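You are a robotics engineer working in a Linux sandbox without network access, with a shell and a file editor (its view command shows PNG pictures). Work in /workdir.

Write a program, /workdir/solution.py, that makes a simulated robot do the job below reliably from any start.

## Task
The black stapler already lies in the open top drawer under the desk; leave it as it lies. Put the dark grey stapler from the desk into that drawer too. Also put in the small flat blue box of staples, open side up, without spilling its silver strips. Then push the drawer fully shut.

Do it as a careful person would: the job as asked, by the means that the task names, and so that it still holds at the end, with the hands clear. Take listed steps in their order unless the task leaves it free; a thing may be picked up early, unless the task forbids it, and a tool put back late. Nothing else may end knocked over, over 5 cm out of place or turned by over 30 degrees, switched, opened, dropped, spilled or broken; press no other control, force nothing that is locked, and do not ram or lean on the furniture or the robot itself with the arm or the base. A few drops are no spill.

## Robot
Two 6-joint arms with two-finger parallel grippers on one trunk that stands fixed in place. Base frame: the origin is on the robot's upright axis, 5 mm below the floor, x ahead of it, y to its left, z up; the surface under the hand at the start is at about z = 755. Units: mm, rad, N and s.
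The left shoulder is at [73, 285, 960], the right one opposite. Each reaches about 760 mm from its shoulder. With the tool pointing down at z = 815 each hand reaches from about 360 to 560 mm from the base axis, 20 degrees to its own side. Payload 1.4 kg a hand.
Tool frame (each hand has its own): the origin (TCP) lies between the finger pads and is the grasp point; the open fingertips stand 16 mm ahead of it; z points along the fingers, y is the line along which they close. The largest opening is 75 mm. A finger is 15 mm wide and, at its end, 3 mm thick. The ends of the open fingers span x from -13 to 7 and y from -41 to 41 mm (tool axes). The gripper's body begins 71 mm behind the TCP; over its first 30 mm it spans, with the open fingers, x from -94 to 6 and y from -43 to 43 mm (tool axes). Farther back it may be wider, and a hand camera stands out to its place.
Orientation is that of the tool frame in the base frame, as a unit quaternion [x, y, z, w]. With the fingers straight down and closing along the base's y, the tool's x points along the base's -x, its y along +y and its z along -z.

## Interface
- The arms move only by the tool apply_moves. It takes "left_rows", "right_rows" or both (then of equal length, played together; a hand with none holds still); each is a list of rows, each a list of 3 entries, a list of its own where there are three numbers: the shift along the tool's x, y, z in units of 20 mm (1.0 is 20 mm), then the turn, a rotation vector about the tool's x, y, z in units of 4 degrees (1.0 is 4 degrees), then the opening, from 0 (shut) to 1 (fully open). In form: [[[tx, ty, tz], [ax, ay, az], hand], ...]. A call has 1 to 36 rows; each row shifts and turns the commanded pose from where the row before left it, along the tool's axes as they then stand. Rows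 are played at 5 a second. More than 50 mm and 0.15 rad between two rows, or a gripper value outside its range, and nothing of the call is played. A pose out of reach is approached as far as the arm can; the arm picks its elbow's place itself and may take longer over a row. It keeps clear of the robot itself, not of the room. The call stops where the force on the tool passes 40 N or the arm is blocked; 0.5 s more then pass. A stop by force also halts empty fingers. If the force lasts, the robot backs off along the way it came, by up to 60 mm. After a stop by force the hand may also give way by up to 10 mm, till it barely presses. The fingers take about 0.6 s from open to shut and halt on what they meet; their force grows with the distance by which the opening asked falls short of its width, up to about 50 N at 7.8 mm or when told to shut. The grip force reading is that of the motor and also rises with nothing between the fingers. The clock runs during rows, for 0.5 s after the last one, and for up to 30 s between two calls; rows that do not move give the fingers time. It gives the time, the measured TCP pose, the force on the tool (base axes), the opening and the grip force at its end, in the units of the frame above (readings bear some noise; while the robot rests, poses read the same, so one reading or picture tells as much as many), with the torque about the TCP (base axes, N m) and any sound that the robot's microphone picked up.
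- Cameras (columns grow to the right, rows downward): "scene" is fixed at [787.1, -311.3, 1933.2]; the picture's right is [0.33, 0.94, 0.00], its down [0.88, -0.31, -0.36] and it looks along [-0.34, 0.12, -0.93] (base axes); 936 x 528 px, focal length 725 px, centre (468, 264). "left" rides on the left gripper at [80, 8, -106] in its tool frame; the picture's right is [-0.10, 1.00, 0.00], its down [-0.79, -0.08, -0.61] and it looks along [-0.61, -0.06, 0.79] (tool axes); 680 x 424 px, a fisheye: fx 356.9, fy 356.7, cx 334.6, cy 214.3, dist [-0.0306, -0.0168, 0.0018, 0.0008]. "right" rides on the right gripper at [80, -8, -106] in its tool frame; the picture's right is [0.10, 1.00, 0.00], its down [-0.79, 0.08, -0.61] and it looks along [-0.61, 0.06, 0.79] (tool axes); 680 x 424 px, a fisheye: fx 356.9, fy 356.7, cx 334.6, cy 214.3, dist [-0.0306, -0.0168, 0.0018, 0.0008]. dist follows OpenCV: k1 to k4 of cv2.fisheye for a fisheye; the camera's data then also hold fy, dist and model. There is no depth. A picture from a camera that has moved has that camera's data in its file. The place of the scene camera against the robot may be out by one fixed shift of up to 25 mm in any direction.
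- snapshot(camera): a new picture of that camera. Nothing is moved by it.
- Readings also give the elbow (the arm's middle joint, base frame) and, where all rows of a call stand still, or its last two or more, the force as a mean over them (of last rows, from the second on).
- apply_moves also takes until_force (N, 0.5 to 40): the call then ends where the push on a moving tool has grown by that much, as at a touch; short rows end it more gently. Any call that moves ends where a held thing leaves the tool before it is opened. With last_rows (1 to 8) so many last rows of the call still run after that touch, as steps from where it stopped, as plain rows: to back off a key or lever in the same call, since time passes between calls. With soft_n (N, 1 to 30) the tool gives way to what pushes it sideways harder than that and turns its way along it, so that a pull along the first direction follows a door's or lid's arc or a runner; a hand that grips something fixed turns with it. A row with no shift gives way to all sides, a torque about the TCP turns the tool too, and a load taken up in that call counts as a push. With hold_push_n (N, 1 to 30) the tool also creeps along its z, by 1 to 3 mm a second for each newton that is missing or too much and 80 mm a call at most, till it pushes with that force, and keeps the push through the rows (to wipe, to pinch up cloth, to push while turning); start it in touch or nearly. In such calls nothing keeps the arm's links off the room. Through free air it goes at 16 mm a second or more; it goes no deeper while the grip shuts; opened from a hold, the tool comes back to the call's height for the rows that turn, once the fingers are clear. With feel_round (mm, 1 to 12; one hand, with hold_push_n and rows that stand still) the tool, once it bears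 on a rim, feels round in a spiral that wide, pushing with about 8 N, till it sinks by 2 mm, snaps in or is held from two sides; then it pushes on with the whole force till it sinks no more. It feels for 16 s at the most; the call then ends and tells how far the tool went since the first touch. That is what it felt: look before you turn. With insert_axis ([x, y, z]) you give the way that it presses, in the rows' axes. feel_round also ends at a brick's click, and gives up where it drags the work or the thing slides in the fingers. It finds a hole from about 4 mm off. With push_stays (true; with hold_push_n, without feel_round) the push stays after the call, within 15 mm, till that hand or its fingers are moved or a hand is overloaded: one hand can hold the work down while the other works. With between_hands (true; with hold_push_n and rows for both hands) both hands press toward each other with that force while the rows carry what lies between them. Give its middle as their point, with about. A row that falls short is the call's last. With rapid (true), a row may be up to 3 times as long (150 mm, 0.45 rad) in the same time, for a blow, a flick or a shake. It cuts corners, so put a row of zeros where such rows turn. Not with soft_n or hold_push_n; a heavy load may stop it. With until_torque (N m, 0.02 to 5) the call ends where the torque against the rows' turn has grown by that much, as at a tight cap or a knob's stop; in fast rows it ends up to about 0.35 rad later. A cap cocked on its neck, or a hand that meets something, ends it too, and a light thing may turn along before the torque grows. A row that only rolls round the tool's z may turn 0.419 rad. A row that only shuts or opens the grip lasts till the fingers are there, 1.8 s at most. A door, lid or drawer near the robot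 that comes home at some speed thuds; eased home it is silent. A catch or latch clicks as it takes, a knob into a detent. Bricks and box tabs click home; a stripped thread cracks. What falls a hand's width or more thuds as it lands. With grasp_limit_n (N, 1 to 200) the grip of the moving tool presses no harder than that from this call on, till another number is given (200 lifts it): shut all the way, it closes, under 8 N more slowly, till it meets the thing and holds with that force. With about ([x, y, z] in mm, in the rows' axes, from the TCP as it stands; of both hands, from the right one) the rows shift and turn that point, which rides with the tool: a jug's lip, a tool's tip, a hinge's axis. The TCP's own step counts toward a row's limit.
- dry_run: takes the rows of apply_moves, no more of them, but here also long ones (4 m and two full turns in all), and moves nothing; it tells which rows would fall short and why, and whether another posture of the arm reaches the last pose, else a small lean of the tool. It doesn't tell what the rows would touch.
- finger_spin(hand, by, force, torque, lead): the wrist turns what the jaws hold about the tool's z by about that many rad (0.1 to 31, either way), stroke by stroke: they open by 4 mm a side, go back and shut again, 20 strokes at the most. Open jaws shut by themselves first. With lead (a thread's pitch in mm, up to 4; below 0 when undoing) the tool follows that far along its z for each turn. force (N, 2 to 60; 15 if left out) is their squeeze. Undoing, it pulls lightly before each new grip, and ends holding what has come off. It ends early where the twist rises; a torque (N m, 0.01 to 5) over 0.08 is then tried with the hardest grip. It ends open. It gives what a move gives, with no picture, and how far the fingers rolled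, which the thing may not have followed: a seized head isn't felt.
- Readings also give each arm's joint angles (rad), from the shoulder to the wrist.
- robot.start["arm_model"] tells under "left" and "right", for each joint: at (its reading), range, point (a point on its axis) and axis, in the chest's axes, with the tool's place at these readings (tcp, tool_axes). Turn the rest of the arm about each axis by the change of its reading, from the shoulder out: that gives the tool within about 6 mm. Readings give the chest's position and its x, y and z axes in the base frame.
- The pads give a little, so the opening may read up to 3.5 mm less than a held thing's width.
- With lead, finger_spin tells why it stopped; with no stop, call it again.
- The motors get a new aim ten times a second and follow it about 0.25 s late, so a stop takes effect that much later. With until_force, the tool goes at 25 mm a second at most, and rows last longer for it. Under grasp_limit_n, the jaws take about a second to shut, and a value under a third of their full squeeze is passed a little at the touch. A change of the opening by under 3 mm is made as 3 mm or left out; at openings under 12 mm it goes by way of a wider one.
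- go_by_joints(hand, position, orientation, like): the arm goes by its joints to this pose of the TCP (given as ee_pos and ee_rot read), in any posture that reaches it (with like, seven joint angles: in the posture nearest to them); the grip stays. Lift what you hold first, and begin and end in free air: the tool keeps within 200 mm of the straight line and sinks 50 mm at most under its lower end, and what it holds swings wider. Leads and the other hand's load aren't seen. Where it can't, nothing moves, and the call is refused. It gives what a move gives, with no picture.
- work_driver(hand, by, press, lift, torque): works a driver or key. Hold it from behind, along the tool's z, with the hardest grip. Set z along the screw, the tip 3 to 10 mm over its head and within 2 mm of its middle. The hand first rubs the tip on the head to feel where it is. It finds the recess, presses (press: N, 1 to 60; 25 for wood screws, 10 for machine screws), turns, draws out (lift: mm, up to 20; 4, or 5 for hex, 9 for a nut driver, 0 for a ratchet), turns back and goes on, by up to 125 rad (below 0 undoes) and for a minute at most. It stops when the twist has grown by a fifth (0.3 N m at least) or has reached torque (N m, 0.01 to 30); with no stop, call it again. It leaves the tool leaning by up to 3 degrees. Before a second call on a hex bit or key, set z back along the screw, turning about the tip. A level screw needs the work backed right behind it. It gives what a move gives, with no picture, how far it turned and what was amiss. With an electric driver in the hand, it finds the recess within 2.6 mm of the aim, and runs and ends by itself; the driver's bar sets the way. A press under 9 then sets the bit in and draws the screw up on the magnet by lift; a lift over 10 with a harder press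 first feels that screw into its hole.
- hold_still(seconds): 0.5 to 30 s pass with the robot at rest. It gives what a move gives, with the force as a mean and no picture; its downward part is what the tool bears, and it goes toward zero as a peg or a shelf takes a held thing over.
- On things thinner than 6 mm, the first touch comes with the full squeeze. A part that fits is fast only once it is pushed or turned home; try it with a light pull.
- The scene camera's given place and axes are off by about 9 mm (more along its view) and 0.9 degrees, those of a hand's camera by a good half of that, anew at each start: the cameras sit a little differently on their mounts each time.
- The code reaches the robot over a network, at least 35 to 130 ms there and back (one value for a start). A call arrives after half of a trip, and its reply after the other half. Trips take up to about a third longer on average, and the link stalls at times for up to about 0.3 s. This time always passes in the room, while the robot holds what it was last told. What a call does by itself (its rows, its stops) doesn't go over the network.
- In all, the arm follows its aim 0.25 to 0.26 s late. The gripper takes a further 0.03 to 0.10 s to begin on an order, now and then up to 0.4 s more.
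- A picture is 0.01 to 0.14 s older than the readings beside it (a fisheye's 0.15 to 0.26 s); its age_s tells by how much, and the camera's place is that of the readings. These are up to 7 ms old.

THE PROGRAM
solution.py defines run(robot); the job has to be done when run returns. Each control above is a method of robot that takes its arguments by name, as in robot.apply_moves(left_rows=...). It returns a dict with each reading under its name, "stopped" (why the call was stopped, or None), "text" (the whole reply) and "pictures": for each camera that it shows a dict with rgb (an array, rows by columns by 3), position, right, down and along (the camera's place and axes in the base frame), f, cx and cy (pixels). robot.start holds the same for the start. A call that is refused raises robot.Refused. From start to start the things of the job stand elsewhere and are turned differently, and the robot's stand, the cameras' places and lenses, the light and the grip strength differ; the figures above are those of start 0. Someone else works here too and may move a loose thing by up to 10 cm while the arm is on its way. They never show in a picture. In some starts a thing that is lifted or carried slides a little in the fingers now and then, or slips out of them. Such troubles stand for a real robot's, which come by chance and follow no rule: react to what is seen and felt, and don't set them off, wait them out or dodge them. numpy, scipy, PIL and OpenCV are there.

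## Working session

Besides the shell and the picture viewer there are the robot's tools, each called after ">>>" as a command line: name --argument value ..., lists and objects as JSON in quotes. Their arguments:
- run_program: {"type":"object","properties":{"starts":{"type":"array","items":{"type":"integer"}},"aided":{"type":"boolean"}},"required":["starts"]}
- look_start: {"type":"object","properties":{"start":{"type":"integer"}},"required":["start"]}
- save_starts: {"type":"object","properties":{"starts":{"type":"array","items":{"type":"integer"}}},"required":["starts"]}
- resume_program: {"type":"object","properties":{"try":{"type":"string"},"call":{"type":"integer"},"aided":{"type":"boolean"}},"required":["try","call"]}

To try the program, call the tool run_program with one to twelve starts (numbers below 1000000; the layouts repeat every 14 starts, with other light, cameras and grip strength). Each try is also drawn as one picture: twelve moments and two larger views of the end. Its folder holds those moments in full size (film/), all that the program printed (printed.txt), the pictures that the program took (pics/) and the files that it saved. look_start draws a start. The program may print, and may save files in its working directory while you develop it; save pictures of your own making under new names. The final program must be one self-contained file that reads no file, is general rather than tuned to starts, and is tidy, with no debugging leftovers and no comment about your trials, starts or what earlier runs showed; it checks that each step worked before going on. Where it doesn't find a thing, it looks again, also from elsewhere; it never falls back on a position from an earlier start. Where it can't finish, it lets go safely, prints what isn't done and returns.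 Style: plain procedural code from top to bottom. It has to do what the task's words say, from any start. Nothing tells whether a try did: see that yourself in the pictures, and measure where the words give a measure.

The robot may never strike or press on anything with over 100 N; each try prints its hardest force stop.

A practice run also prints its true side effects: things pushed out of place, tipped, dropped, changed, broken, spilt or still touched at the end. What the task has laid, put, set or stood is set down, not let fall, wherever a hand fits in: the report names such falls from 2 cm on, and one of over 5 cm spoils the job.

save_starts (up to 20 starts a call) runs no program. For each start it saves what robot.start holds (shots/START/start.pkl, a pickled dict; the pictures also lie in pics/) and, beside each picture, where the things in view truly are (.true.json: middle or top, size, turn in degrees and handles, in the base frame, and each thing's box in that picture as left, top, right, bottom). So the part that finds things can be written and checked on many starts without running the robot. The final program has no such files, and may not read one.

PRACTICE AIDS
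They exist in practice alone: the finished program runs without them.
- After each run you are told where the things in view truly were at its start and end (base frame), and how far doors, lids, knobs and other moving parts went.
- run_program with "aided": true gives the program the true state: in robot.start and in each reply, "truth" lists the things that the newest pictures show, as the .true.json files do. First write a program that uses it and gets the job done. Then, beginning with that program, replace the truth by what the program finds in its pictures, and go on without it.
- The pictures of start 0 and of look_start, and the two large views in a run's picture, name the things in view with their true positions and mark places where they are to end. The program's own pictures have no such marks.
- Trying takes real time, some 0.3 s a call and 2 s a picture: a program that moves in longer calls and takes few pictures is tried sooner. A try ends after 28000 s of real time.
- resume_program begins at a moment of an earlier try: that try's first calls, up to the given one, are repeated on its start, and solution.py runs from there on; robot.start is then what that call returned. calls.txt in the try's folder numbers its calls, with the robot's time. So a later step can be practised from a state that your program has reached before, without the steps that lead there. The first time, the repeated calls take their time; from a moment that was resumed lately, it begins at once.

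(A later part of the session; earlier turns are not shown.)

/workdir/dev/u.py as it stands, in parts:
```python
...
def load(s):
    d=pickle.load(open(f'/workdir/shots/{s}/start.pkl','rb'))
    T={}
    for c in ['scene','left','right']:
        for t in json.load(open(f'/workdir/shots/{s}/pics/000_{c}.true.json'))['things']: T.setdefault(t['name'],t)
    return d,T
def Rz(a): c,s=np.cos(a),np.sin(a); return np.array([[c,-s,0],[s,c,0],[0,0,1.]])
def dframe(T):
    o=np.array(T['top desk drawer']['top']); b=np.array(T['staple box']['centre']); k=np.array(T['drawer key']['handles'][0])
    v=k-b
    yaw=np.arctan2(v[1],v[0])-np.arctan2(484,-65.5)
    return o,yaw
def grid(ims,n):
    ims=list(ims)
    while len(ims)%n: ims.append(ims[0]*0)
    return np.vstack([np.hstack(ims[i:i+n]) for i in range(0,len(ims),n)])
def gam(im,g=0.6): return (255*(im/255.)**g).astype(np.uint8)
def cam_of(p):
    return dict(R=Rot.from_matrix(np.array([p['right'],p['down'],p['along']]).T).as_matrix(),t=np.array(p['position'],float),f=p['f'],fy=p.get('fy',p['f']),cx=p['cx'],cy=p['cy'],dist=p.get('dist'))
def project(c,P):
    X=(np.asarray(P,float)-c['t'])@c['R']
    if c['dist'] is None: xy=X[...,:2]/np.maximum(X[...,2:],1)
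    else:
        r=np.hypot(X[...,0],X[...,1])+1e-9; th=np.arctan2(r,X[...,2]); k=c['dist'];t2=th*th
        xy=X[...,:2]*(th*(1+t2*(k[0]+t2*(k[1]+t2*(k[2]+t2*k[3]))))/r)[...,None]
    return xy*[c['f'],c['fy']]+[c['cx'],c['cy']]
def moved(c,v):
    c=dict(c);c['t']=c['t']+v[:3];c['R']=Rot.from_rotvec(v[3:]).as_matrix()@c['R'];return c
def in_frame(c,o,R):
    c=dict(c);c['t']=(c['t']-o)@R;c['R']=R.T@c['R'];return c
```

View /workdir/dev/v.png

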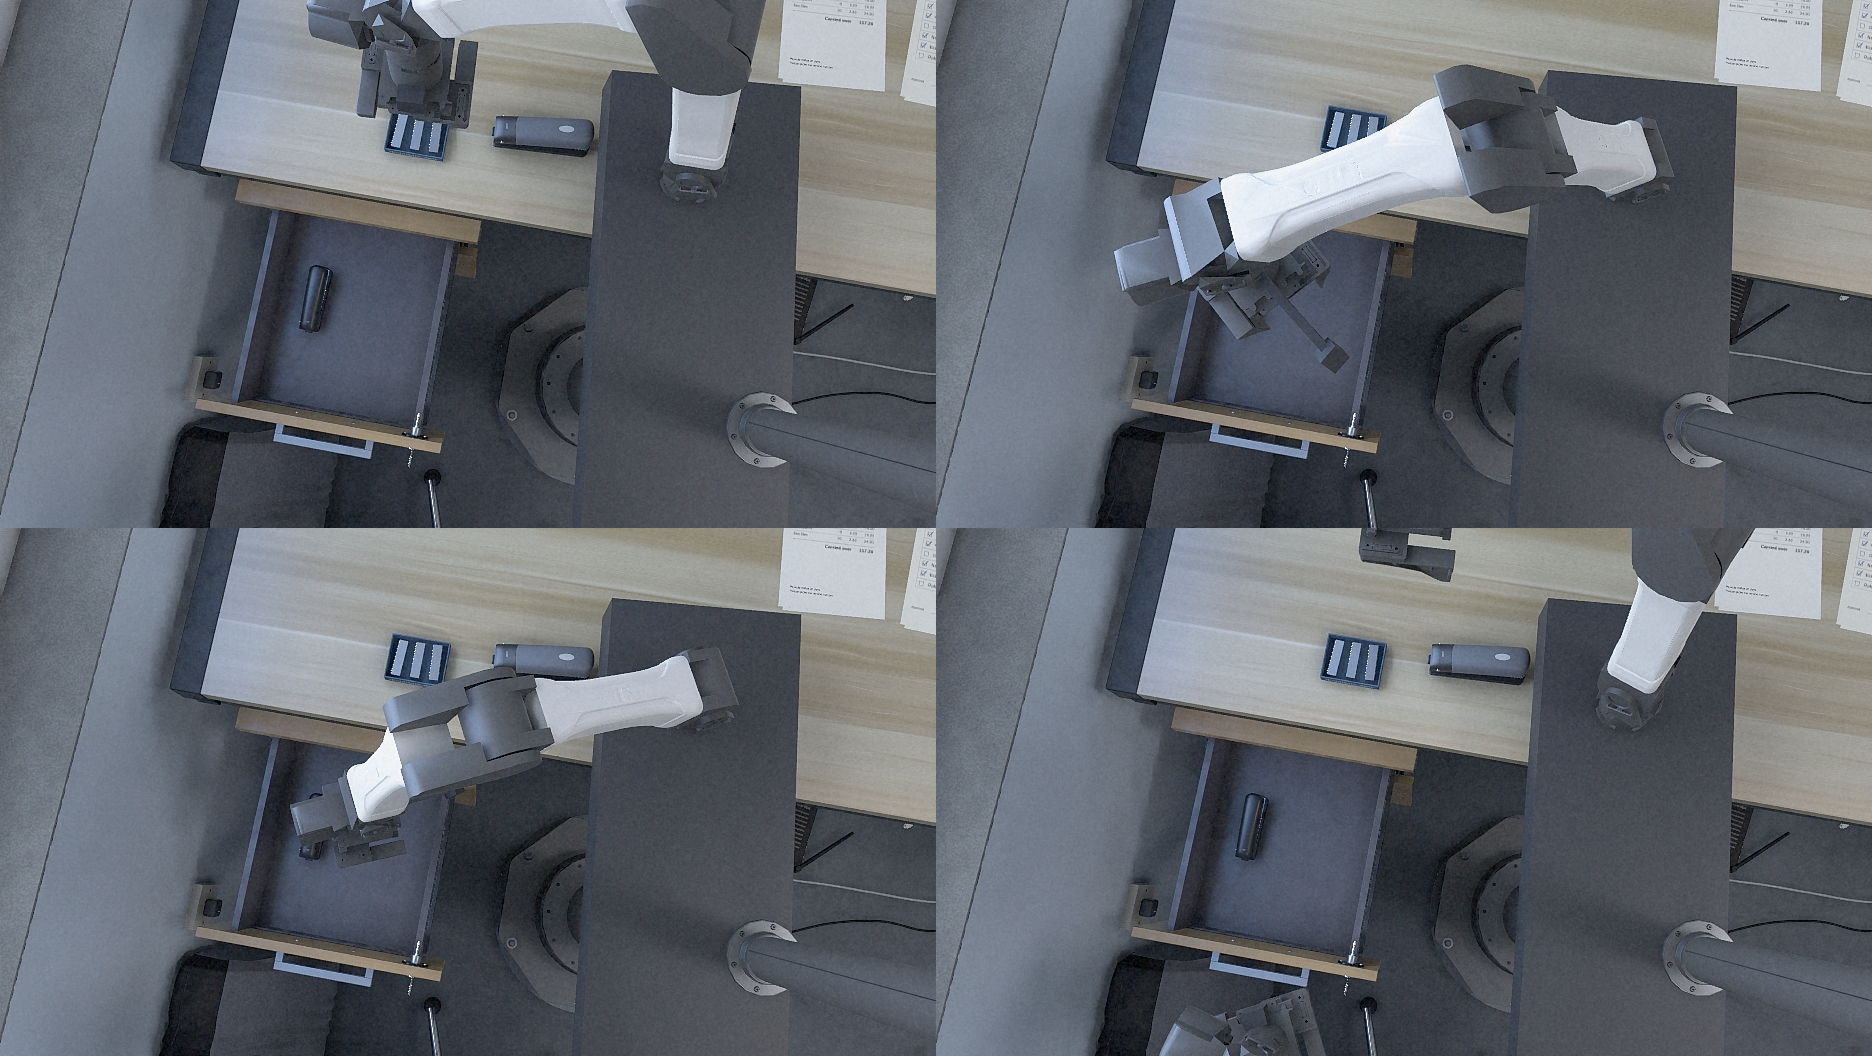

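View /workdir/dev/v2.png

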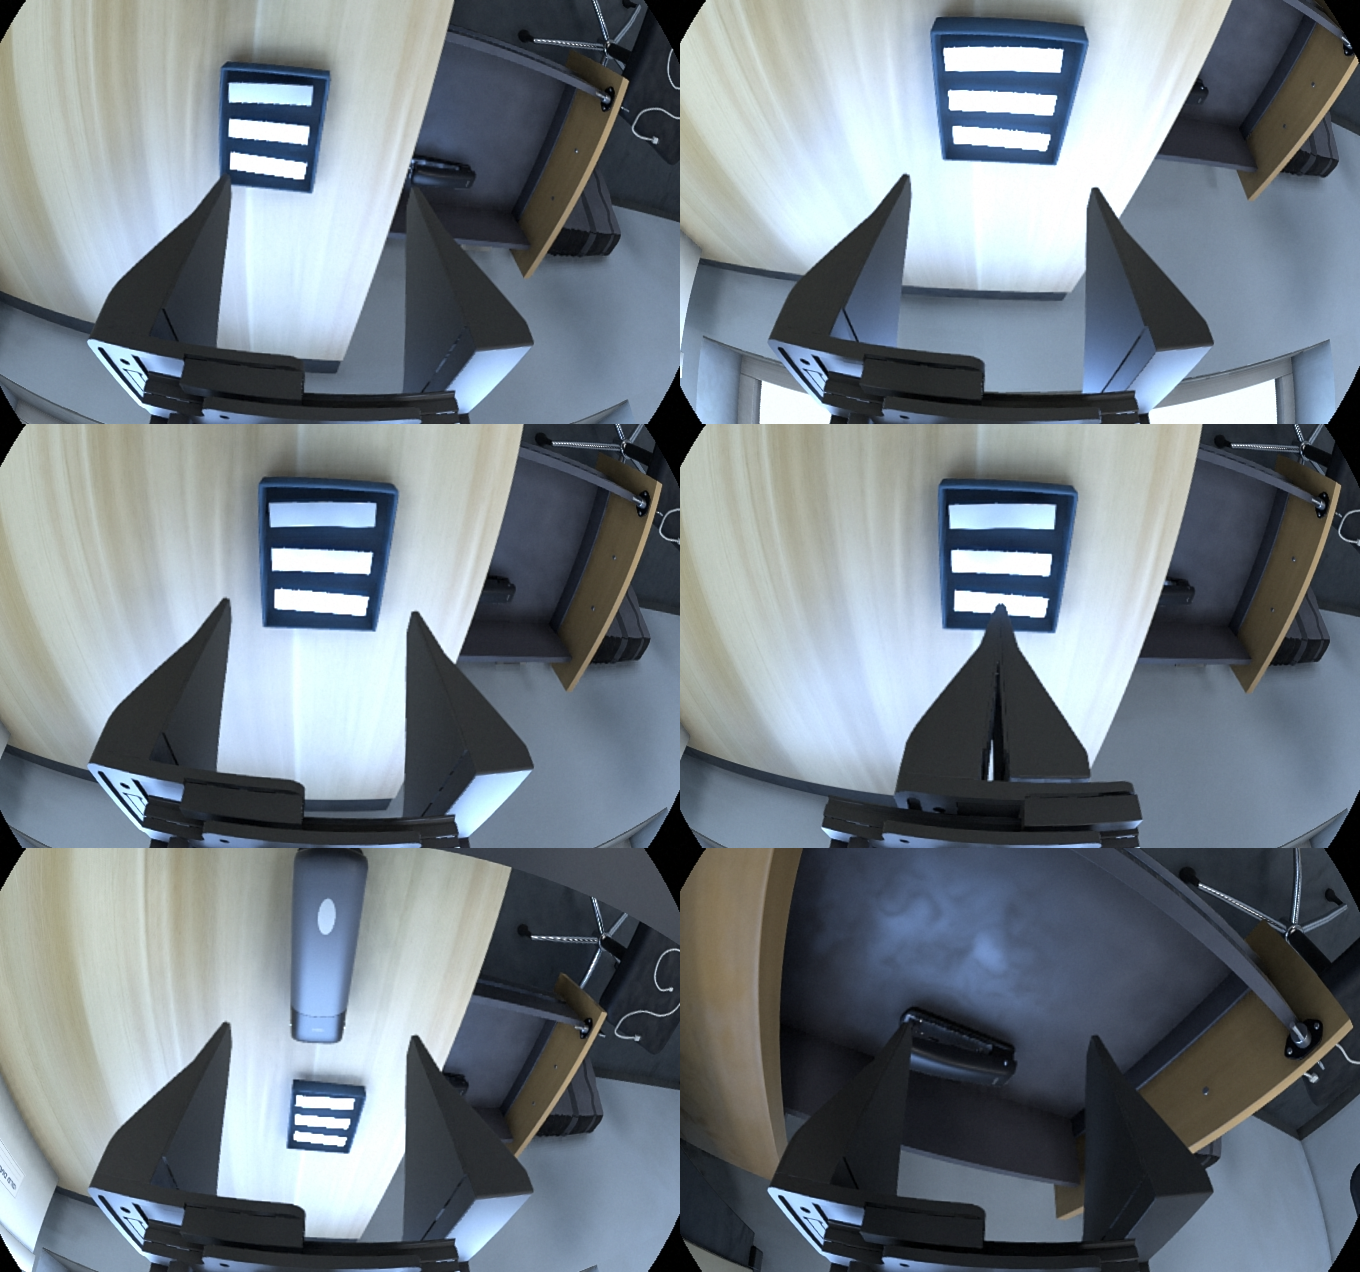

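```bash
cd /workdir/dev; cat > geo.py <<'E'
from u import *
from scipy.ndimage import map_coordinates
from scipy.optimize import least_squares
import scipy.sparse as sp,sys
G0=dict(cf=200,cn=-198,cy=-147.4,cz=156,hf=79.2,hn=-83.9,hy=226,hz=92.5,wi=151.2,wo=162.7,wz=88.7,pi=177.2,po=195,pz=136.0,pb=-30,pf=198,pn=-195,dx=212,dy=-168,ni=-143,no=-154,bx=42.5,by=33,bz=294)
K=list(G0)
def solids(g):
    return [('desk',[-900,-800,280],[g['dx'],g['dy'],280],0,1),('cab',[g['cn'],-600,g['cz']-18],[g['cf'],g['cy'],g['cz']],1,1),
     ('panel',[g['pn'],g['pi'],g['pb']],[g['pf'],g['po'],g['pz']],1,1),('handle',[g['hn'],g['hy']-12,g['hz']-10],[g['hf'],g['hy'],g['hz']],2,1),
     ('box',[-88-g['bx'],-266-g['by'],280],[-88+g['bx'],-266+g['by'],g['bz']],3,-1),
     ('wf',[g['wi'],-150,g['wz']],[g['wo'],170,g['wz']],0,1),('wn',[g['no'],-150,g['wz']],[g['ni'],140,g['wz']],0,1)]
def chans(rgb):
    f=cv2.GaussianBlur(rgb.astype(np.float32),(0,0),.8);R,Gc,B=f[...,0],f[...,1],f[...,2]
    return [f.mean(2),1.5*(R-.8*B),B,R]
def hit(o,d,lo,hi):
    with np.errstate(all='ignore'):
        a=(lo-o)/d;b=(hi-o)/d
    t0=np.minimum(a,b).max(-1);t1=np.maximum(a,b).min(-1)
    return np.where((t0<=t1+1e-9)&(t0>0),t0,np.inf)
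def samples(c,g,cam):
    S=solids(g);out=[]
    for si,(n,lo,hi,ch,pol) in enumerate(S):
        lo=np.array(lo,float);hi=np.array(hi,float)
        vis=np.array([c['t']<lo,c['t']>hi])
        for a in range(3):
            b,e=(a+1)%3,(a+2)%3
            if hi[a]-lo[a]<1 or (n[0]=='w' and a==0):continue
            for i in(0,1):
                for j in(0,1):
                    w=np.zeros(3);w[b]=i;w[e]=j
                    if hi[2]==lo[2]:
                        if w[2]==0:continue
                    elif vis[i,b]==vis[j,e]:continue
                    m=max(2,int((hi[a]-lo[a])/(5 if n=='box' or hi[a]-lo[a]<30 else 12)))
                    W=np.tile(w,(m,1));W[:,a]=(np.arange(m)+1)/(m+1)
                    P=lo+W*(hi-lo);d=np.zeros(3);d[a]=1;inn=(.5-w)*(hi>lo);inn[a]=0
                    u=project(c,P);t=project(c,P+d)-u;nn=np.c_[-t[:,1],t[:,0]];nn/=np.linalg.norm(nn,axis=1)[:,None]+1e-12
                    nn*=np.sign(((project(c,P+inn)-u)*nn).sum(1))[:,None]
                    ok=((P-c['t'])@c['R'][:,2]>20)&(u[:,0]>8)&(u[:,1]>8)&(u[:,0]<2*c['cx']-12)&(u[:,1]<2*c['cy']-12)
                    if cam!='scene':
                        ok&=(np.hypot(u[:,0]-c['cx'],u[:,1]-c['cy'])<335)&(u[:,1]<335)
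                        for x0,sg in((228 if cam=='right' else 238,-1),(415 if cam=='right' else 428,1)):
                            dx=(u[:,0]-x0)*sg;ok&=~((dx>-28)&(u[:,1]>160+np.maximum(dx-15,0)*.9))
                    for sj,s2 in enumerate(S):
                        if sj==si:continue
                        l2=np.array(s2[1],float);h2=np.array(s2[2],float)
                        if s2[0][0]=='w':l2[2]=-15;h2[1]=g['pi']
                        if s2[0]=='desk':l2[2]=225
                        tt=hit(c['t'],P-c['t'],l2-2,h2+[2,2,0]);ok&=~(tt<.995)
                        if s2[3]==1 and ch==1: ok&=~np.isfinite(tt)
                    if n=='cab': ok&=P[:,1]>-230
                    for k in np.where(ok)[0]:out.append((si,*W[k],*u[k],*nn[k],ch,pol))
    return np.array(out).reshape(-1,10)
def match(CH,A,rad):
    s=np.arange(-rad-1,rad+1.01,.5);pts=A[:,None,4:6]+A[:,None,6:8]*s[None,:,None];V=np.zeros(pts.shape[:2])
    for ch in range(4):
        m=A[:,8]==ch
        for o in(-1.5,0,1.5):
            q=pts[m]+o*np.c_[-A[m,7],A[m,6]][:,None]
            V[m]+=map_coordinates(CH[ch],[q[...,1],q[...,0]],order=1,mode='nearest')/3
    g=(V[:,4:]-V[:,:-4])*A[:,9:10];s=s[2:-2]
    k=np.argmax(g*np.exp(-.5*(s/rad)**2*.7),1).clip(1,len(s)-2);i=np.arange(len(A))
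    for _ in range(2):k=(k+np.argmax([g[i,k-1],g[i,k],g[i,k+1]],0)-1).clip(1,len(s)-2)
    a,b,c=g[i,k-1],g[i,k],g[i,k+1];ok=(b>5)&(b>=a)&(b>=c)
    off=s[k]+.25*(a-c)/np.minimum(a-2*b+c,-1e-6)
    A=A.copy();A[:,4:6]+=A[:,6:8]*off[:,None];return A[ok]
def resid(c,g,A):
    S=solids(g);lo=np.array([s[1] for s in S],float)[A[:,0].astype(int)];hi=np.array([s[2] for s in S],float)[A[:,0].astype(int)]
    return ((project(c,lo+A[:,1:4]*(hi-lo))-A[:,4:6])*A[:,6:8]).sum(1)
SG=np.array([12,12,12,.04,.04,.04])
def fitcam(v,g,rads):
    for rad in rads:
        A=match(v['CH'],samples(moved(v['c'],v['x']),g,v['cam']),rad);v['A']=A;sc=max(rad/6,.5)
        def f(x):
            r=resid(moved(v['c'],x*SG),g,A)/sc
            return np.r_[np.sign(r)*np.sqrt(np.log1p(r*r)),x]
        v['x']=least_squares(f,v['x']/SG,max_nfev=15).x*SG
def draw(v,g):
    im=cv2.resize(gam(v['rgb'][...,::-1],.7),None,fx=2,fy=2);A=samples(moved(v['c'],v['x']),g,v['cam'])
    for u in A[:,4:6]:cv2.circle(im,tuple(int(round(a*2+.5)) for a in u),1,(0,0,255),-1)
    return im
if __name__=='__main__':
    V=[]
    def add(s,cam,p,rd,T,tag):
        o,y=dframe(T);V.append(dict(s=s,cam=cam,rgb=p['rgb'],CH=chans(p['rgb']),c=in_frame(cam_of(p),o,Rz(y)),x=np.zeros(6),rd={k:v for k,v in rd.items() if k!='pictures'},o=o,y=y,tag=tag))
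    for s in range(20):
        d,T=load(s)
        for cam,p in d['pictures'].items():add(s,cam,p,d,T,'start')
    for s in(0,14):
        d,T=load(s);seen=[]
        for n,k,o in pickle.load(open(f'../runs/002_start{s}/log.pkl','rb'))[1:]:
            if 'left_ee_pos' in o:rd=o
            for cam,p in o.get('pictures',{}).items():
                if cam!='scene' and rd[cam+'_finger_gap']>70:add(s,cam,p,rd,T,'run')
    g=dict(G0)
    for v in V:fitcam(v,g,(30,20,12,7,4))
    for it in range(5):
        H=np.zeros((len(K),len(K)));b=np.zeros(len(K))
        for v in V:
            fitcam(v,g,(12,7,4) if it==2 else (4,));A=v['A'];c=moved(v['c'],v['x']);r=resid(c,g,A);w=1/(1+(r/.7)**2)/.7**2
            v['q']=np.mean(abs(r)<1),len(r)
            if v['q'][0]<.4:continue
            Jg=np.array([(resid(c,{**g,k:g[k]+.01},A)-r)/.01 for k in K]).T
            Jc=np.array([(resid(moved(v['c'],v['x']+e*SG*1e-3),g,A)-r)/1e-3 for e in np.eye(6)]).T
            Hc=np.linalg.inv(Jc.T*w@Jc+np.eye(6));B=Jg.T*w@Jc
            H+=Jg.T*w@Jg-B@Hc@B.T;b+=Jg.T*w@r-B@Hc@(Jc.T*w@r+v['x']/SG)
        pw=np.array([1e3 if k in('po',) else .01 for k in K]);x=np.array([g[k] for k in K])
        x-=np.linalg.solve(H+np.diag(pw),b+pw*(x-list(G0.values())));g=dict(zip(K,x))
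    print({k:round(float(a),1) for k,a in g.items()})
    for v in V:fitcam(v,g,(3,));del v['CH']
    print([(v['s'],v['cam'],v['tag'],round(v['q'][0],2),v['q'][1]) for v in V if v['q'][0]<.75])
    pickle.dump((g,V),open('geo.pkl','wb'))
    cv2.imwrite('v.png',draw([v for v in V if v['s']==6 and v['cam']=='left'][0],g))
E
time python3 geo.py
cat > t.py <<'E'
from geo import *
g,V=pickle.load(open('geo.pkl','rb'))
np.set_printoptions(precision=1)
for v in sorted(V,key=lambda v:(v['cam'],v['tag'],v['s'])):
    h=v['cam'];R=Rz(v['y']);c=moved(v['c'],v['x'])
    if h=='scene': print(v['s'],R@v['x'][:3],np.degrees(R@v['x'][3:]));continue
    if h=='left' and v['tag']=='start':continue
    Rt=R.T@Rot.from_quat(v['rd'][h+'_ee_rot']).as_matrix();p=(np.array(v['rd'][h+'_ee_pos'])-v['o'])@R
    pt=c['t']+c['R']@v['c']['R'].T@(p-v['c']['t'])
    print(v['s'],h[0],np.array(v['rd'][h+'_ee_pos']).astype(int),'tcp(base)',R@(pt-p),'rot(tool)',np.degrees(Rt.T@v['x'][3:]),'(base)',np.degrees(R@v['x'][3:]))
E
python3 t.py
```

```text
{'cf': 204.4, 'cn': -197.9, 'cy': -146.0, 'cz': 148.8, 'hf': 76.6, 'hn': -84.8, 'hy': 228.6, 'hz': 92.5, 'wi': 147.5, 'wo': 159.7, 'wz': 93.1, 'pi': 179.7, 'po': 195.0, 'pz': 123.7, 'pb': -24.5, 'pf': 202.9, 'pn': -198.0, 'dx': 212.2, 'dy': -166.3, 'ni': -145.5, 'no': -157.7, 'bx': 41.9, 'by': 32.7, 'bz': 293.9}
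[(0, 'right', 'run', np.float64(0.73), 137), (14, 'right', 'run', np.float64(0.74), 139)]
0 l [301 251 948] tcp(base) [-1.3  6.6  4.6] rot(tool) [-1.6 -2.3 -1.9] (base) [ 0.7 -2.7  1.9]
0 l [401 102 852] tcp(base) [-1.2  7.3  0.8] rot(tool) [-1.2 -2.4 -2.1] (base) [-0.1 -2.6  2.1]
0 l [452 197 754] tcp(base) [2.1 4.2 3.4] rot(tool) [-2.5 -0.9 -2.1] (base) [-0.  -2.6  2.1]
0 l [502 197 704] tcp(base) [2.4 7.2 3.3] rot(tool) [-2.1 -0.  -1.2] (base) [ 0.4 -1.3  2. ]
0 l [399   0 901] tcp(base) [ 1.6 -4.8  2.3] rot(tool) [-3.3 -0.7 -2.5] (base) [-0.7 -3.3  2.6]
14 l [301 248 948] tcp(base) [-1.2  3.9 -0.5] rot(tool) [-0.9 -1.9 -2.8] (base) [ 0.1 -2.1  2.8]
14 l [397 102 854] tcp(base) [-1.1  5.1 -3. ] rot(tool) [-0.7 -2.  -2.7] (base) [-0.4 -2.   2.7]
14 l [449 198 753] tcp(base) [ 1.   3.5 -2. ] rot(tool) [-2.  -0.5 -2.8] (base) [ 0.2 -2.   2.8]
14 l [498 199 705] tcp(base) [ 2.2  3.7 -0.3] rot(tool) [-1.8  0.2 -1.8] (base) [ 0.4 -0.8  2.3]
14 l [401   0 902] tcp(base) [-1.  -3.8 -3.5] rot(tool) [-2.3 -0.  -3.1] (base) [-0.  -2.3  3.1]
0 r [ 271 -284  966] tcp(base) [0.6 0.4 5.1] rot(tool) [-1.2 -1.   0.4] (base) [ 1.2 -1.  -0.4]
0 r [ 296 -299  950] tcp(base) [0.6 1.7 5.2] rot(tool) [-1.2 -1.   0.1] (base) [ 1.2 -1.  -0.1]
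0 r [ 345 -298  899] tcp(base) [1.1 0.4 5.7] rot(tool) [-1.2 -0.9  0.3] (base) [ 1.2 -0.9 -0.3]
0 r [ 350 -300  898] tcp(base) [0.4 0.8 5.5] rot(tool) [-0.5 -1.6  0.7] (base) [ 1.4 -0.8 -0.7]
0 r [ 398 -399  901] tcp(base) [-0.5  3.2  4.9] rot(tool) [ 1.2 -1.6  0.7] (base) [ 1.6 -1.2 -0.7]
0 r [ 400 -251  897] tcp(base) [ 1.9 -2.3  6.8] rot(tool) [-1.1  0.5  0.6] (base) [ 1.2 -0.4 -0.6]
0 r [ 449 -100  903] tcp(base) [ 1.4 -3.   6.5] rot(tool) [-0.9  0.6  0.4] (base) [ 1.1 -0.2 -0.4]
0 r [ 398 -329  856] tcp(base) [2.1 1.6 5.5] rot(tool) [-1.1 -0.9  0.7] (base) [ 1.1 -0.9 -0.7]
0 r [ 399 -330  857] tcp(base) [0.1 0.7 7.2] rot(tool) [-1.1 -0.4  0.2] (base) [ 1.1 -0.4  0.2]
0 r [ 411 -361  813] tcp(base) [-0.7  0.8  6.1] rot(tool) [-1.1 -0.7  0.3] (base) [ 1.1 -0.8  0.1]
0 r [ 413 -361  816] tcp(base) [ 3.  -1.4  5. ] rot(tool) [-1.2 -1.3  0.5] (base) [ 1.1 -1.4 -0.5]
0 r [ 302 -360  898] tcp(base) [4.5 1.6 3.6] rot(tool) [-1.1 -1.7  0.3] (base) [ 1.  -1.7 -0.6]
0 r [ 241 -370  881] tcp(base) [1.5 1.8 5.9] rot(tool) [-0.9 -1.3  0.2] (base) [ 0.9 -1.3 -0.2]
0 r [ 399 -150  901] tcp(base) [ 2.4 -0.9  6.7] rot(tool) [-1.2 -0.6  0.5] (base) [ 1.2 -0.6 -0.5]
0 r [ 439 -142  753] tcp(base) [ 1.9 -1.6  5.8] rot(tool) [-0.8 -0.3  0.8] (base) [ 0.9 -0.  -0.8]
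0 r [ 444 -138  626] tcp(base) [-0.  -2.   6.9] rot(tool) [-0.6  0.2  0.7] (base) [ 0.6  0.5 -0.5]
0 r [ 463 -140  623] tcp(base) [4.  1.  6.3] rot(tool) [-0.7 -0.8  0.8] (base) [ 1.1  0.4 -0.6]
0 r [ 438 -139  893] tcp(base) [0.7 0.8 2.9] rot(tool) [-1.  -0.7 -0.1] (base) [ 1.1 -0.3  0. ]
0 r [ 298 -448  945] tcp(base) [12.6 -0.7 -8.7] rot(tool) [-2.4 -0.2  0.5] (base) [ 2.4 -0.3 -0.5]
14 r [ 249 -306  931] tcp(base) [-1.5  6.5  0.8] rot(tool) [-1.8 -0.8  1.4] (base) [ 1.8 -0.8 -1.4]
14 r [ 297 -301  949] tcp(base) [-1.9  5.4  0.5] rot(tool) [-1.7 -1.1  1.5] (base) [ 1.7 -1.1 -1.5]
14 r [ 348 -301  900] tcp(base) [-2.2  7.   2. ] rot(tool) [-1.8 -0.6  1.2] (base) [ 1.8 -0.6 -1.2]
14 r [ 349 -300  897] tcp(base) [-5.2  2.9  0.4] rot(tool) [-1.  -1.3  1.7] (base) [ 1.6 -0.2 -1.7]
14 r [ 398 -399  900] tcp(base) [-6.7  0.5 -0.1] rot(tool) [ 0.5 -1.3  1.4] (base) [ 1.3 -0.5 -1.4]
14 r [ 400 -250  896] tcp(base) [4.  3.  1.7] rot(tool) [-1.8  0.8  1.5] (base) [ 1.8 -0.7 -1.5]
14 r [ 448 -102  902] tcp(base) [3.2 2.1 2.1] rot(tool) [-1.5  1.   1.4] (base) [ 1.8 -0.4 -1.4]
14 r [ 399 -330  856] tcp(base) [-0.4  6.   0.5] rot(tool) [-1.7 -0.8  1.4] (base) [ 1.7 -0.8 -1.4]
14 r [ 400 -330  858] tcp(base) [-2.5  6.5  0.8] rot(tool) [-1.7 -0.3  1.2] (base) [ 2.  -0.3 -0.6]
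14 r [ 415 -362  817] tcp(base) [-2.1  6.9  0.9] rot(tool) [-1.7 -0.4  1.3] (base) [ 2.  -0.5 -0.6]
14 r [ 413 -362  816] tcp(base) [ 1.4  4.4 -0.5] rot(tool) [-2.  -1.1  1.6] (base) [ 1.9 -1.2 -1.6]
14 r [ 303 -361  895] tcp(base) [ 2.9  6.9 -2.2] rot(tool) [-1.8 -1.4  1.3] (base) [ 1.4 -1.4 -1.8]
14 r [ 241 -371  878] tcp(base) [0.3 6.9 1.3] rot(tool) [-1.7 -0.8  1.5] (base) [ 1.7 -0.8 -1.6]
14 r [ 401 -152  901] tcp(base) [-1.2  4.3  1.3] rot(tool) [-1.8 -0.3  1.6] (base) [ 1.8 -0.2 -1.6]
14 r [ 438 -141  751] tcp(base) [-1.8  2.3  1.1] rot(tool) [-1.6 -0.1  1.7] (base) [ 1.5  0.4 -1.7]
14 r [ 445 -137  626] tcp(base) [-1.8 10.5 -5.4] rot(tool) [-2.1 -1.2  1.1] (base) [ 2.5 -0.4 -0.7]
14 r [ 461 -139  624] tcp(base) [-1.4 -2.3  1.6] rot(tool) [-1.6 -0.4  1.9] (base) [ 1.1  1.6 -1.6]
14 r [ 435 -138  892] tcp(base) [-4.   5.9 -0.2] rot(tool) [-1.6 -0.4  1.2] (base) [ 1.6  0.2 -1.3]
14 r [ 296 -450  943] tcp(base) [ 10.    5.2 -12.6] rot(tool) [-3.   0.1  1.3] (base) [ 3.   0.1 -1.4]
0 r [ 271 -284  966] tcp(base) [0.6 0.3 5.1] rot(tool) [-1.2 -1.   0.4] (base) [ 1.2 -1.  -0.4]
1 r [ 330 -281 1002] tcp(base) [-6.1  4.1  3. ] rot(tool) [ 0.8 -1.9  2.1] (base) [-0.8 -1.9 -2.1]
2 r [ 296 -260  981] tcp(base) [ 2.6 -6.2 -0.9] rot(tool) [-0.7  2.1  1.7] (base) [ 0.7  2.1 -1.7]
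3 r [ 343 -334  946] tcp(base) [ 2.9  3.6 -8.3] rot(tool) [ 0.2  5.7 -2.1] (base) [-0.3  5.7  2.1]
4 r [ 314 -236  988] tcp(base) [ 3.9 -2.3  4.8] rot(tool) [-0.2 -0.8 -0.2] (base) [ 0.2 -0.8  0.2]
5 r [ 324 -263  994] tcp(base) [ 0.6 -4.8  5.4] rot(tool) [ 1.5 -0.6 -3.5] (base) [-1.5 -0.6  3.5]
6 r [ 290 -164 1021] tcp(base) [ 0.8 -1.3 -0.1] rot(tool) [-2.5  2.2  1.9] (base) [ 2.5  2.3 -1.9]
7 r [ 296 -436  980] tcp(base) [-4.7  3.3 -0.4] rot(tool) [ 1.2 -0.3 -0.8] (base) [-1.2 -0.3  0.8]
8 r [ 302 -328  935] tcp(base) [ 2.6 -3.8  3.8] rot(tool) [ 2.4  3.  -0.9] (base) [-2.5  3.   0.9]
9 r [ 276 -363  929] tcp(base) [-0.   5.9  2.4] rot(tool) [-0.5  1.1  1.2] (base) [ 0.5  1.1 -1.2]
10 r [ 276 -280 1026] tcp(base) [ 2.5 -3.8  1.5] rot(tool) [-1.4 -1.1 -2.5] (base) [ 1.4 -1.1  2.5]
11 r [ 315 -236  981] tcp(base) [-5.9 -4.8  1.6] rot(tool) [-0.1  1.3 -0.1] (base) [0.1 1.3 0.1]
12 r [ 358 -482  941] tcp(base) [ 4.7  1.7 -6.2] rot(tool) [-0.8 -0.7  2.2] (base) [ 0.9 -0.7 -2.2]
13 r [ 288 -320 1004] tcp(base) [-1.3 -8.8  5. ] rot(tool) [ 0.4 -2.   3.3] (base) [-0.4 -2.  -3.3]
14 r [ 249 -306  931] tcp(base) [-1.6  6.4  0.9] rot(tool) [-1.8 -0.8  1.4] (base) [ 1.8 -0.8 -1.4]
15 r [ 339 -346  970] tcp(base) [  6.1  -3.2 -10.9] rot(tool) [ 1.5 -1.4  2.7] (base) [-1.4 -1.4 -2.7]
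16 r [ 330 -272  995] tcp(base) [ 3.2 -2.4 -0.8] rot(tool) [-0.7  2.1  1.6] (base) [ 0.7  2.1 -1.6]
17 r [ 305 -294  947] tcp(base) [-0.9 -2.9  6.7] rot(tool) [ 1.9  4.6 -1.8] (base) [-2.   4.6  1.8]
18 r [ 318 -231 1018] tcp(base) [-3.6 -3.1  2.6] rot(tool) [-0.  -1.3 -0.1] (base) [ 0.  -1.3  0.1]
19 r [ 323 -225 1003] tcp(base) [-5.   3.2 -2.1] rot(tool) [ 1.   0.7 -3. ] (base) [-1.   0.7  3. ]
0 [-11.6  -3.3  20.6] [ 0.1  0.6 -0. ]
1 [ -0.9 -14.2   9.8] [-0.7 -0.1  0. ]
2 [ 4.3 -7.9 -1.1] [-0.7 -0.5  0. ]
3 [-14.5  -7.5  -6.2] [ 0.6  0.7 -0.5]
4 [ 12.6 -14.6  -9.6] [-0.3 -0.8 -0.6]
5 [-11.4  15.7  -4.9] [ 0.2 -0.5 -0.6]
6 [-0.1 21.4  2.8] [-0.3 -0.6  0.2]
7 [-14.1  13.7  -4.4] [ 0.8 -1.5  0.3]
8 [ -6.8 -16.4   6.5] [ 0.5  0.4 -0.3]
9 [12.1 -3.9  0.6] [-0.  -1.  -0.3]
10 [-5.  11.2 -6. ] [-0.7 -0.6  0.2]
11 [-25.1  -5.1 -14.3] [ 0.9  0.6 -0.5]
12 [-19.6   0.8  -3.2] [-1.1  0.6 -0.4]
13 [-6.4 -5.7 13.3] [-0.4  0.2  0.3]
14 [-7.6  3.1  7. ] [ 0.5 -0.2  0.4]
15 [ 1.9 15.6 29. ] [ 0.6 -0.4  0.4]
16 [15.8  9.2 30.6] [ 0.3  0.1 -0.8]
17 [-21.1   1.9 -15.8] [0.8 0.7 0.1]
18 [ 6.7 12.4 14.6] [0.  0.3 0.5]
19 [-33.6  -9.6  -2.2] [ 0.7 -1.   0.7]
real	0m25.655s
user	0m24.721s
sys	0m0.947s
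```

View /workdir/dev/v.png

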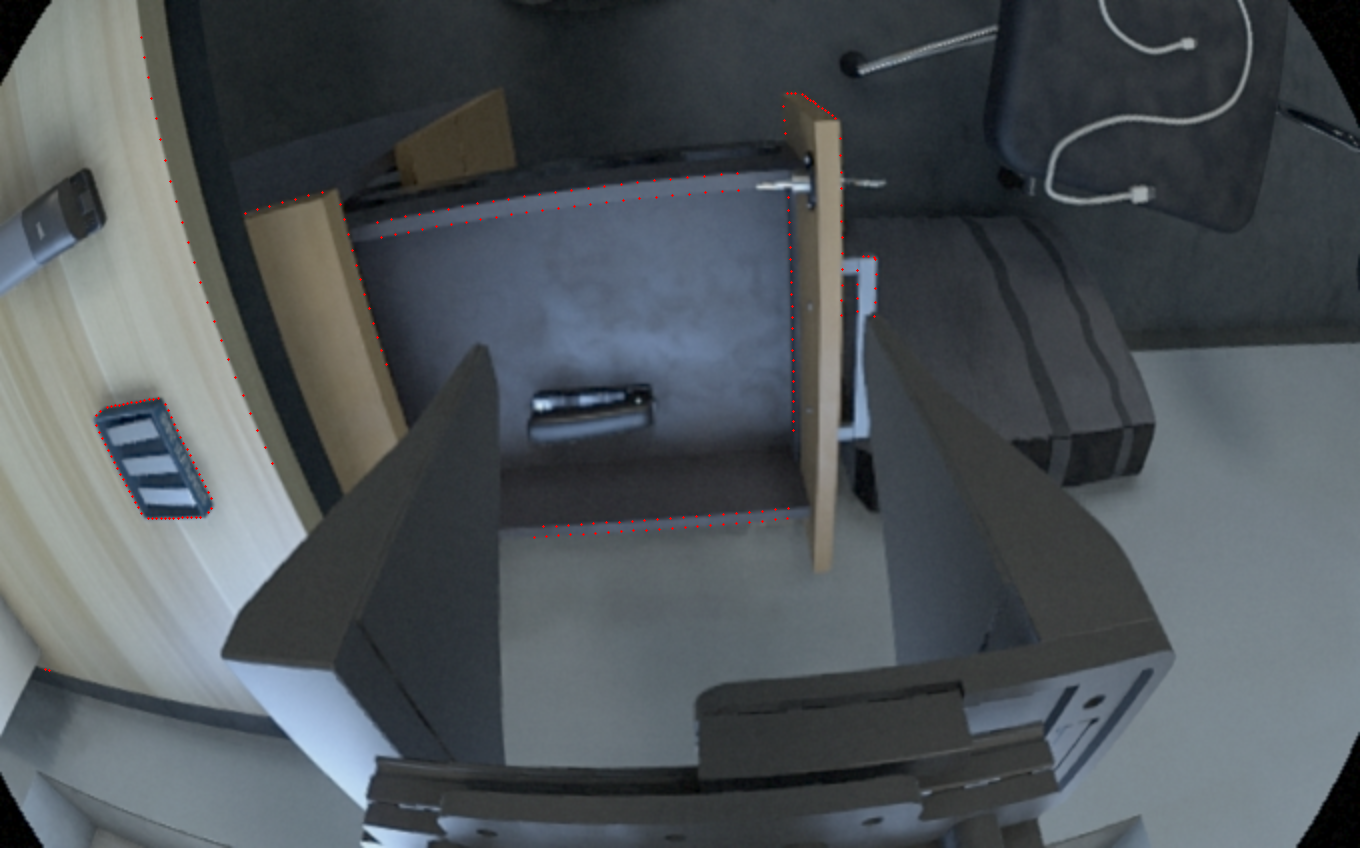

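```bash
cd /workdir/dev; cat > t.py <<'E'
from geo import *
g,V=pickle.load(open('geo.pkl','rb'))
np.set_printoptions(precision=1)
def Ry(a): c,s=np.cos(a),np.sin(a); return np.array([[c,0,s],[0,1,0],[-s,0,c]])
def Rx(a): c,s=np.cos(a),np.sin(a); return np.array([[1,0,0],[0,c,-s],[0,s,c]])
def fk(h,q):
    s=1 if h=='left' else -1
    R=Rz(-s*q[0]);p0=np.array([60,300*s,960.])+R@[20,0,0]
    R=R@Ry(q[1]);p1=p0+R@[0,0,264]
    R=R@Ry(q[2]-np.pi/2);p2=p1+R@[245,0,60]
    R=R@Ry(q[3]);p3=p2+R@[74,0,0]
    R=R@Rz(s*(q[4]-np.pi/2))@Rx(-s*q[5]);p=p3+R@[166.3,0,-44]
    return p,R@Ry(np.pi/2),np.array([p0,p1,p2,p3,p3+R@[80,0,0]])
def tq(h,q):
    P=fk(h,q)[2];r=np.hypot(P[:,0]-P[0,0],P[:,1]-P[0,1]);m=np.array([0,1.3,.8,.5,.9])
    return np.array([0,(m*r).sum(),(m*(r-r[1]))[2:].sum(),(m*(r-r[2]))[3:].sum(),0,0])*9.8e-3
for s in(0,14):
  for h in('right','left'):
    W=[v for v in V if v['s']==s and v['cam']==h and v['q'][0]>.75]
    for v in W:
        v['j']=np.delete(v['rd'][h+'_joint angles'],2);p=np.array(v['rd'][h+'_ee_pos']);R=Rot.from_quat(v['rd'][h+'_ee_rot']).as_matrix()
        v['p']=p;v['R']=R;v['tq']=tq(h,v['j']);v['fk']=fk(h,v['j'])
    print(np.abs(W[1]['fk'][0]-W[1]['p']).max(),np.abs(W[1]['fk'][1]-W[1]['R']).max())
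    v=W[1];D=Rz(v['y']);print('mount',(D@v['c']['t']+v['o']-v['p'])@v['R'],(v['R'].T@D@v['c']['R']).round(4).tolist())
    def cam(v,x):
        D=Rz(v['y']);c=v['c'];p0,R0,_=v['fk'];p,R,_=fk(h,v['j']+np.radians(x[:6]+v['tq']*np.r_[0,x[12:15],0,0]))
        ct=(D@c['t']+v['o']-p0)@R0+x[6:9];cR=Rot.from_rotvec(np.radians(x[9:12])).as_matrix()@R0.T@D@c['R']
        return in_frame({**c,'t':p+R@ct,'R':R@cR},v['o']+x[15:18],D@Rz(np.radians(x[18])))
    for ks in(1e-3,.3):
        S=np.r_[1,1,1,3,3,3,4,4,4,.5,.5,.5,ks,ks,ks,.5,.5,.5,.1]
        def f(x):
            r=np.concatenate([resid(cam(v,x),g,v['A'])-resid(moved(v['c'],v['x']),g,v['A']) for v in W])
            return np.r_[r/5,x/S]
        o=least_squares(f,np.zeros(19));x=o.x
        print(s,h,'dq',x[:6],'mt',x[6:12],'k',x[12:15]*10,x[15:],'rms',5*o.fun[:-19].std().round(3))
    print('  tcp err',np.array([fk(h,v['j']+np.radians(x[:6]+v['tq']*np.r_[0,x[12:15],0,0]))[0]-v['fk'][0] for v in W])[::4].ravel())
    print('  px',np.array([np.sqrt(np.mean((resid(cam(v,x),g,v['A'])-resid(moved(v['c'],v['x']),g,v['A']))**2)) for v in W]))
E
python3 t.py
```

```text
0.3395085583824766 0.0012354906677612427
mount [  80.6   -6.8 -106.3] [[0.0968, -0.7871, -0.6091], [0.9953, 0.0773, 0.0583], [0.0012, -0.6119, 0.7909]]
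0 right dq [-0.6  0.1  0.3 -0.6 -1.4 -0.1] mt [ 0.2  0.3 -7.5  0.2 -0.5 -0. ] k [0. 0. 0.] [-1.2 -0.2  0.4 -0.1] rms 1.27
0 right dq [-0.7 -0.7  0.6 -0.2 -1.4 -0.1] mt [-0.3  0.3 -4.4  0.2 -0.4 -0. ] k [ 0.3 -0.6  5.6] [-1.1 -0.2  0.1 -0.1] rms 1.21
  tcp err [-0.8  1.5  0.8 -0.6  0.6  0.6 -0.2  0.1  1.2  0.4  1.1  0.1 -0.5 -1.1  1.4]
  px [0.5 0.4 1.2 0.5 1.  1.1 0.6 0.6 1.2 1.1 0.9 1.9 1.  0.9 1.2 2.1 2.2 2.9 1.9]
0.44479406180221304 0.000697586092219038
mount [  80.3    8.1 -106.9] [[-0.0985, -0.7864, -0.6098], [0.9951, -0.078, -0.0602], [-0.0002, -0.6127, 0.7903]]
0 left dq [ 0.6  0.4  1.3 -3.1  1.   2.1] mt [  6.6   7.1 -11.8  -0.4  -0.5  -0.3] k [ 0. -0.  0.] [ 0.1  0.1 -0.2 -0.1] rms 0.76
0 left dq [ 0.4 -0.6  2.1 -2.4  0.9  1.9] mt [ 5.8  6.2 -8.4 -0.6 -0.4 -0.2] k [ 0.5 -2.1  2.5] [ 0.1  0.2 -0.1 -0.1] rms 0.635
  tcp err [ 3.3 -6.2 -4.6 -0.4 -1.7 -3.4]
  px [0.6 0.5 0.7 0.7 0.5 0.9]
0.488090599768384 0.002541140883257461
mount [  80.8   -6.9 -106. ] [[0.0958, -0.7873, -0.6091], [0.9954, 0.075, 0.0596], [-0.0012, -0.612, 0.7909]]
14 right dq [-0.4  0.2 -0.3  0.1 -1.2  1.3] mt [ 3.7  3.1 -1.2 -0.5 -0.5 -0.1] k [-0.  0.  0.] [-0.7 -0.   1.3 -0.1] rms 1.625
14 right dq [-0.4 -0.6 -0.6  0.7 -1.2  1.2] mt [ 3.3  3.4  3.7 -0.5 -0.4 -0.1] k [ 0.3 -0.   9.9] [-0.2  0.2  0.4 -0.1] rms 1.4349999999999998
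  tcp err [ 0.4  3.   4.1 -0.1  2.1  4.   1.2  1.8  4.5  2.7  2.1  3.3  1.2  2.   3.6]
  px [0.3 0.3 1.  1.3 1.3 1.2 1.  0.6 0.2 0.8 1.3 1.9 1.2 0.7 0.9 2.8 5.6 2.4 1.1]
0.24805122501732058 0.0019093800599108792
mount [  80.7    8.  -106.8] [[-0.0992, -0.7859, -0.6103], [0.9951, -0.0775, -0.0619], [0.0014, -0.6135, 0.7897]]
14 left dq [ 0.3  0.4  0.3 -1.8  0.8  2.7] mt [ 5.3  4.4 -2.8  0.1 -0.2 -0.2] k [ 0. -0. -0.] [ 0.1 -0.3 -0.2  0.1] rms 0.8250000000000001
14 left dq [ 0.2 -1.3  0.7 -1.9  0.8  2.5] mt [ 4.   3.9 -1.5 -0.  -0.  -0.2] k [1.  0.1 0.7] [ 0.1 -0.1 -0.1 -0. ] rms 0.54
  tcp err [ 3.6 -5.1 -2.5  1.4 -0.5 -1.1]
  px [0.6 0.4 0.6 0.4 0.6 0.6]
```

>>> save_starts --starts '[20,21,22,23,24,25,26,27,28,29,30,31,32,33,34,35,36,37,38,39]'

```text
shots/20: start.pkl, pics/000_scene.true.json, pics/000_right.true.json, pics/000_left.true.json
shots/21: start.pkl, pics/000_scene.true.json, pics/000_right.true.json, pics/000_left.true.json
shots/22: start.pkl, pics/000_scene.true.json, pics/000_right.true.json, pics/000_left.true.json
shots/23: start.pkl, pics/000_scene.true.json, pics/000_right.true.json, pics/000_left.true.json
shots/24: start.pkl, pics/000_scene.true.json, pics/000_right.true.json, pics/000_left.true.json
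shots/25: start.pkl, pics/000_scene.true.json, pics/000_right.true.json, pics/000_left.true.json
shots/26: start.pkl, pics/000_scene.true.json, pics/000_right.true.json, pics/000_left.true.json
shots/27: start.pkl, pics/000_scene.true.json, pics/000_right.true.json, pics/000_left.true.json
shots/28: start.pkl, pics/000_scene.true.json, pics/000_right.true.json, pics/000_left.true.json
shots/29: start.pkl, pics/000_scene.true.json, pics/000_right.true.json, pics/000_left.true.json
shots/30: start.pkl, pics/000_scene.true.json, pics/000_right.true.json, pics/000_left.true.json
shots/31: start.pkl, pics/000_scene.true.json, pics/000_right.true.json, pics/000_left.true.json
shots/32: start.pkl, pics/000_scene.true.json, pics/000_right.true.json, pics/000_left.true.json
shots/33: start.pkl, pics/000_scene.true.json, pics/000_right.true.json, pics/000_left.true.json
shots/34: start.pkl, pics/000_scene.true.json, pics/000_right.true.json, pics/000_left.true.json
shots/35: start.pkl, pics/000_scene.true.json, pics/000_right.true.json, pics/000_left.true.json
shots/36: start.pkl, pics/000_scene.true.json, pics/000_right.true.json, pics/000_left.true.json
shots/37: start.pkl, pics/000_scene.true.json, pics/000_right.true.json, pics/000_left.true.json
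shots/38: start.pkl, pics/000_scene.true.json, pics/000_right.true.json, pics/000_left.true.json
shots/39: start.pkl, pics/000_scene.true.json, pics/000_right.true.json, pics/000_left.true.json
```

>>> save_starts --starts '[40,41,42,43,44,45,46,47,48,49,50,51,52,53,54,55,63,68,82,96]'

```text
shots/40: start.pkl, pics/000_scene.true.json, pics/000_right.true.json, pics/000_left.true.json
shots/41: start.pkl, pics/000_scene.true.json, pics/000_right.true.json, pics/000_left.true.json
shots/42: start.pkl, pics/000_scene.true.json, pics/000_right.true.json, pics/000_left.true.json
shots/43: start.pkl, pics/000_scene.true.json, pics/000_right.true.json, pics/000_left.true.json
shots/44: start.pkl, pics/000_scene.true.json, pics/000_right.true.json, pics/000_left.true.json
shots/45: start.pkl, pics/000_scene.true.json, pics/000_right.true.json, pics/000_left.true.json
shots/46: start.pkl, pics/000_scene.true.json, pics/000_right.true.json, pics/000_left.true.json
shots/47: start.pkl, pics/000_scene.true.json, pics/000_right.true.json, pics/000_left.true.json
shots/48: start.pkl, pics/000_scene.true.json, pics/000_right.true.json, pics/000_left.true.json
shots/49: start.pkl, pics/000_scene.true.json, pics/000_right.true.json, pics/000_left.true.json
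shots/50: start.pkl, pics/000_scene.true.json, pics/000_right.true.json, pics/000_left.true.json
shots/51: start.pkl, pics/000_scene.true.json, pics/000_right.true.json, pics/000_left.true.json
shots/52: start.pkl, pics/000_scene.true.json, pics/000_right.true.json, pics/000_left.true.json
shots/53: start.pkl, pics/000_scene.true.json, pics/000_right.true.json, pics/000_left.true.json
shots/54: start.pkl, pics/000_scene.true.json, pics/000_right.true.json, pics/000_left.true.json
shots/55: start.pkl, pics/000_scene.true.json, pics/000_right.true.json, pics/000_left.true.json
shots/63: start.pkl, pics/000_scene.true.json, pics/000_right.true.json, pics/000_left.true.json
shots/68: start.pkl, pics/000_scene.true.json, pics/000_right.true.json, pics/000_left.true.json
shots/82: start.pkl, pics/000_scene.true.json, pics/000_right.true.json, pics/000_left.true.json
shots/96: start.pkl, pics/000_scene.true.json, pics/000_right.true.json, pics/000_left.true.json
```

```bash
cd /workdir/dev; cat > t.py <<'E'
from u import *
L=pickle.load(open('../runs/002_start0/log.pkl','rb'))
S=[o['pictures']['right']['rgb'][...,::-1] for n,k,o in L if 'right' in o.get('pictures',{})]
z=lambda im,x,y,w,k:cv2.resize(gam(im[y:y+w,x:x+w],.7),(k,k),interpolation=cv2.INTER_CUBIC)
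ims=[z(S[11],170,160,100,400),z(S[15],380,170,100,400),z(S[13],270,165,100,400)]
for s,c in((9,'right'),(10,'scene'),(12,'scene'),(11,'left'),(4,'left'),(7,'scene')):
    d,T=load(s);b=[t['box'] for t in json.load(open(f'../shots/{s}/pics/000_{c}.true.json'))['things'] if t['name']=='grey stapler lever'][0]
    w=max(b[2]-b[0],b[3]-b[1])+24;ims.append(z(d['pictures'][c]['rgb'][...,::-1],max(0,(b[0]+b[2]-w)//2),max(0,(b[1]+b[3]-w)//2),w,400))
cv2.imwrite('v.png',grid(ims,3))
E
python3 t.py
```

```text
(no output)
```

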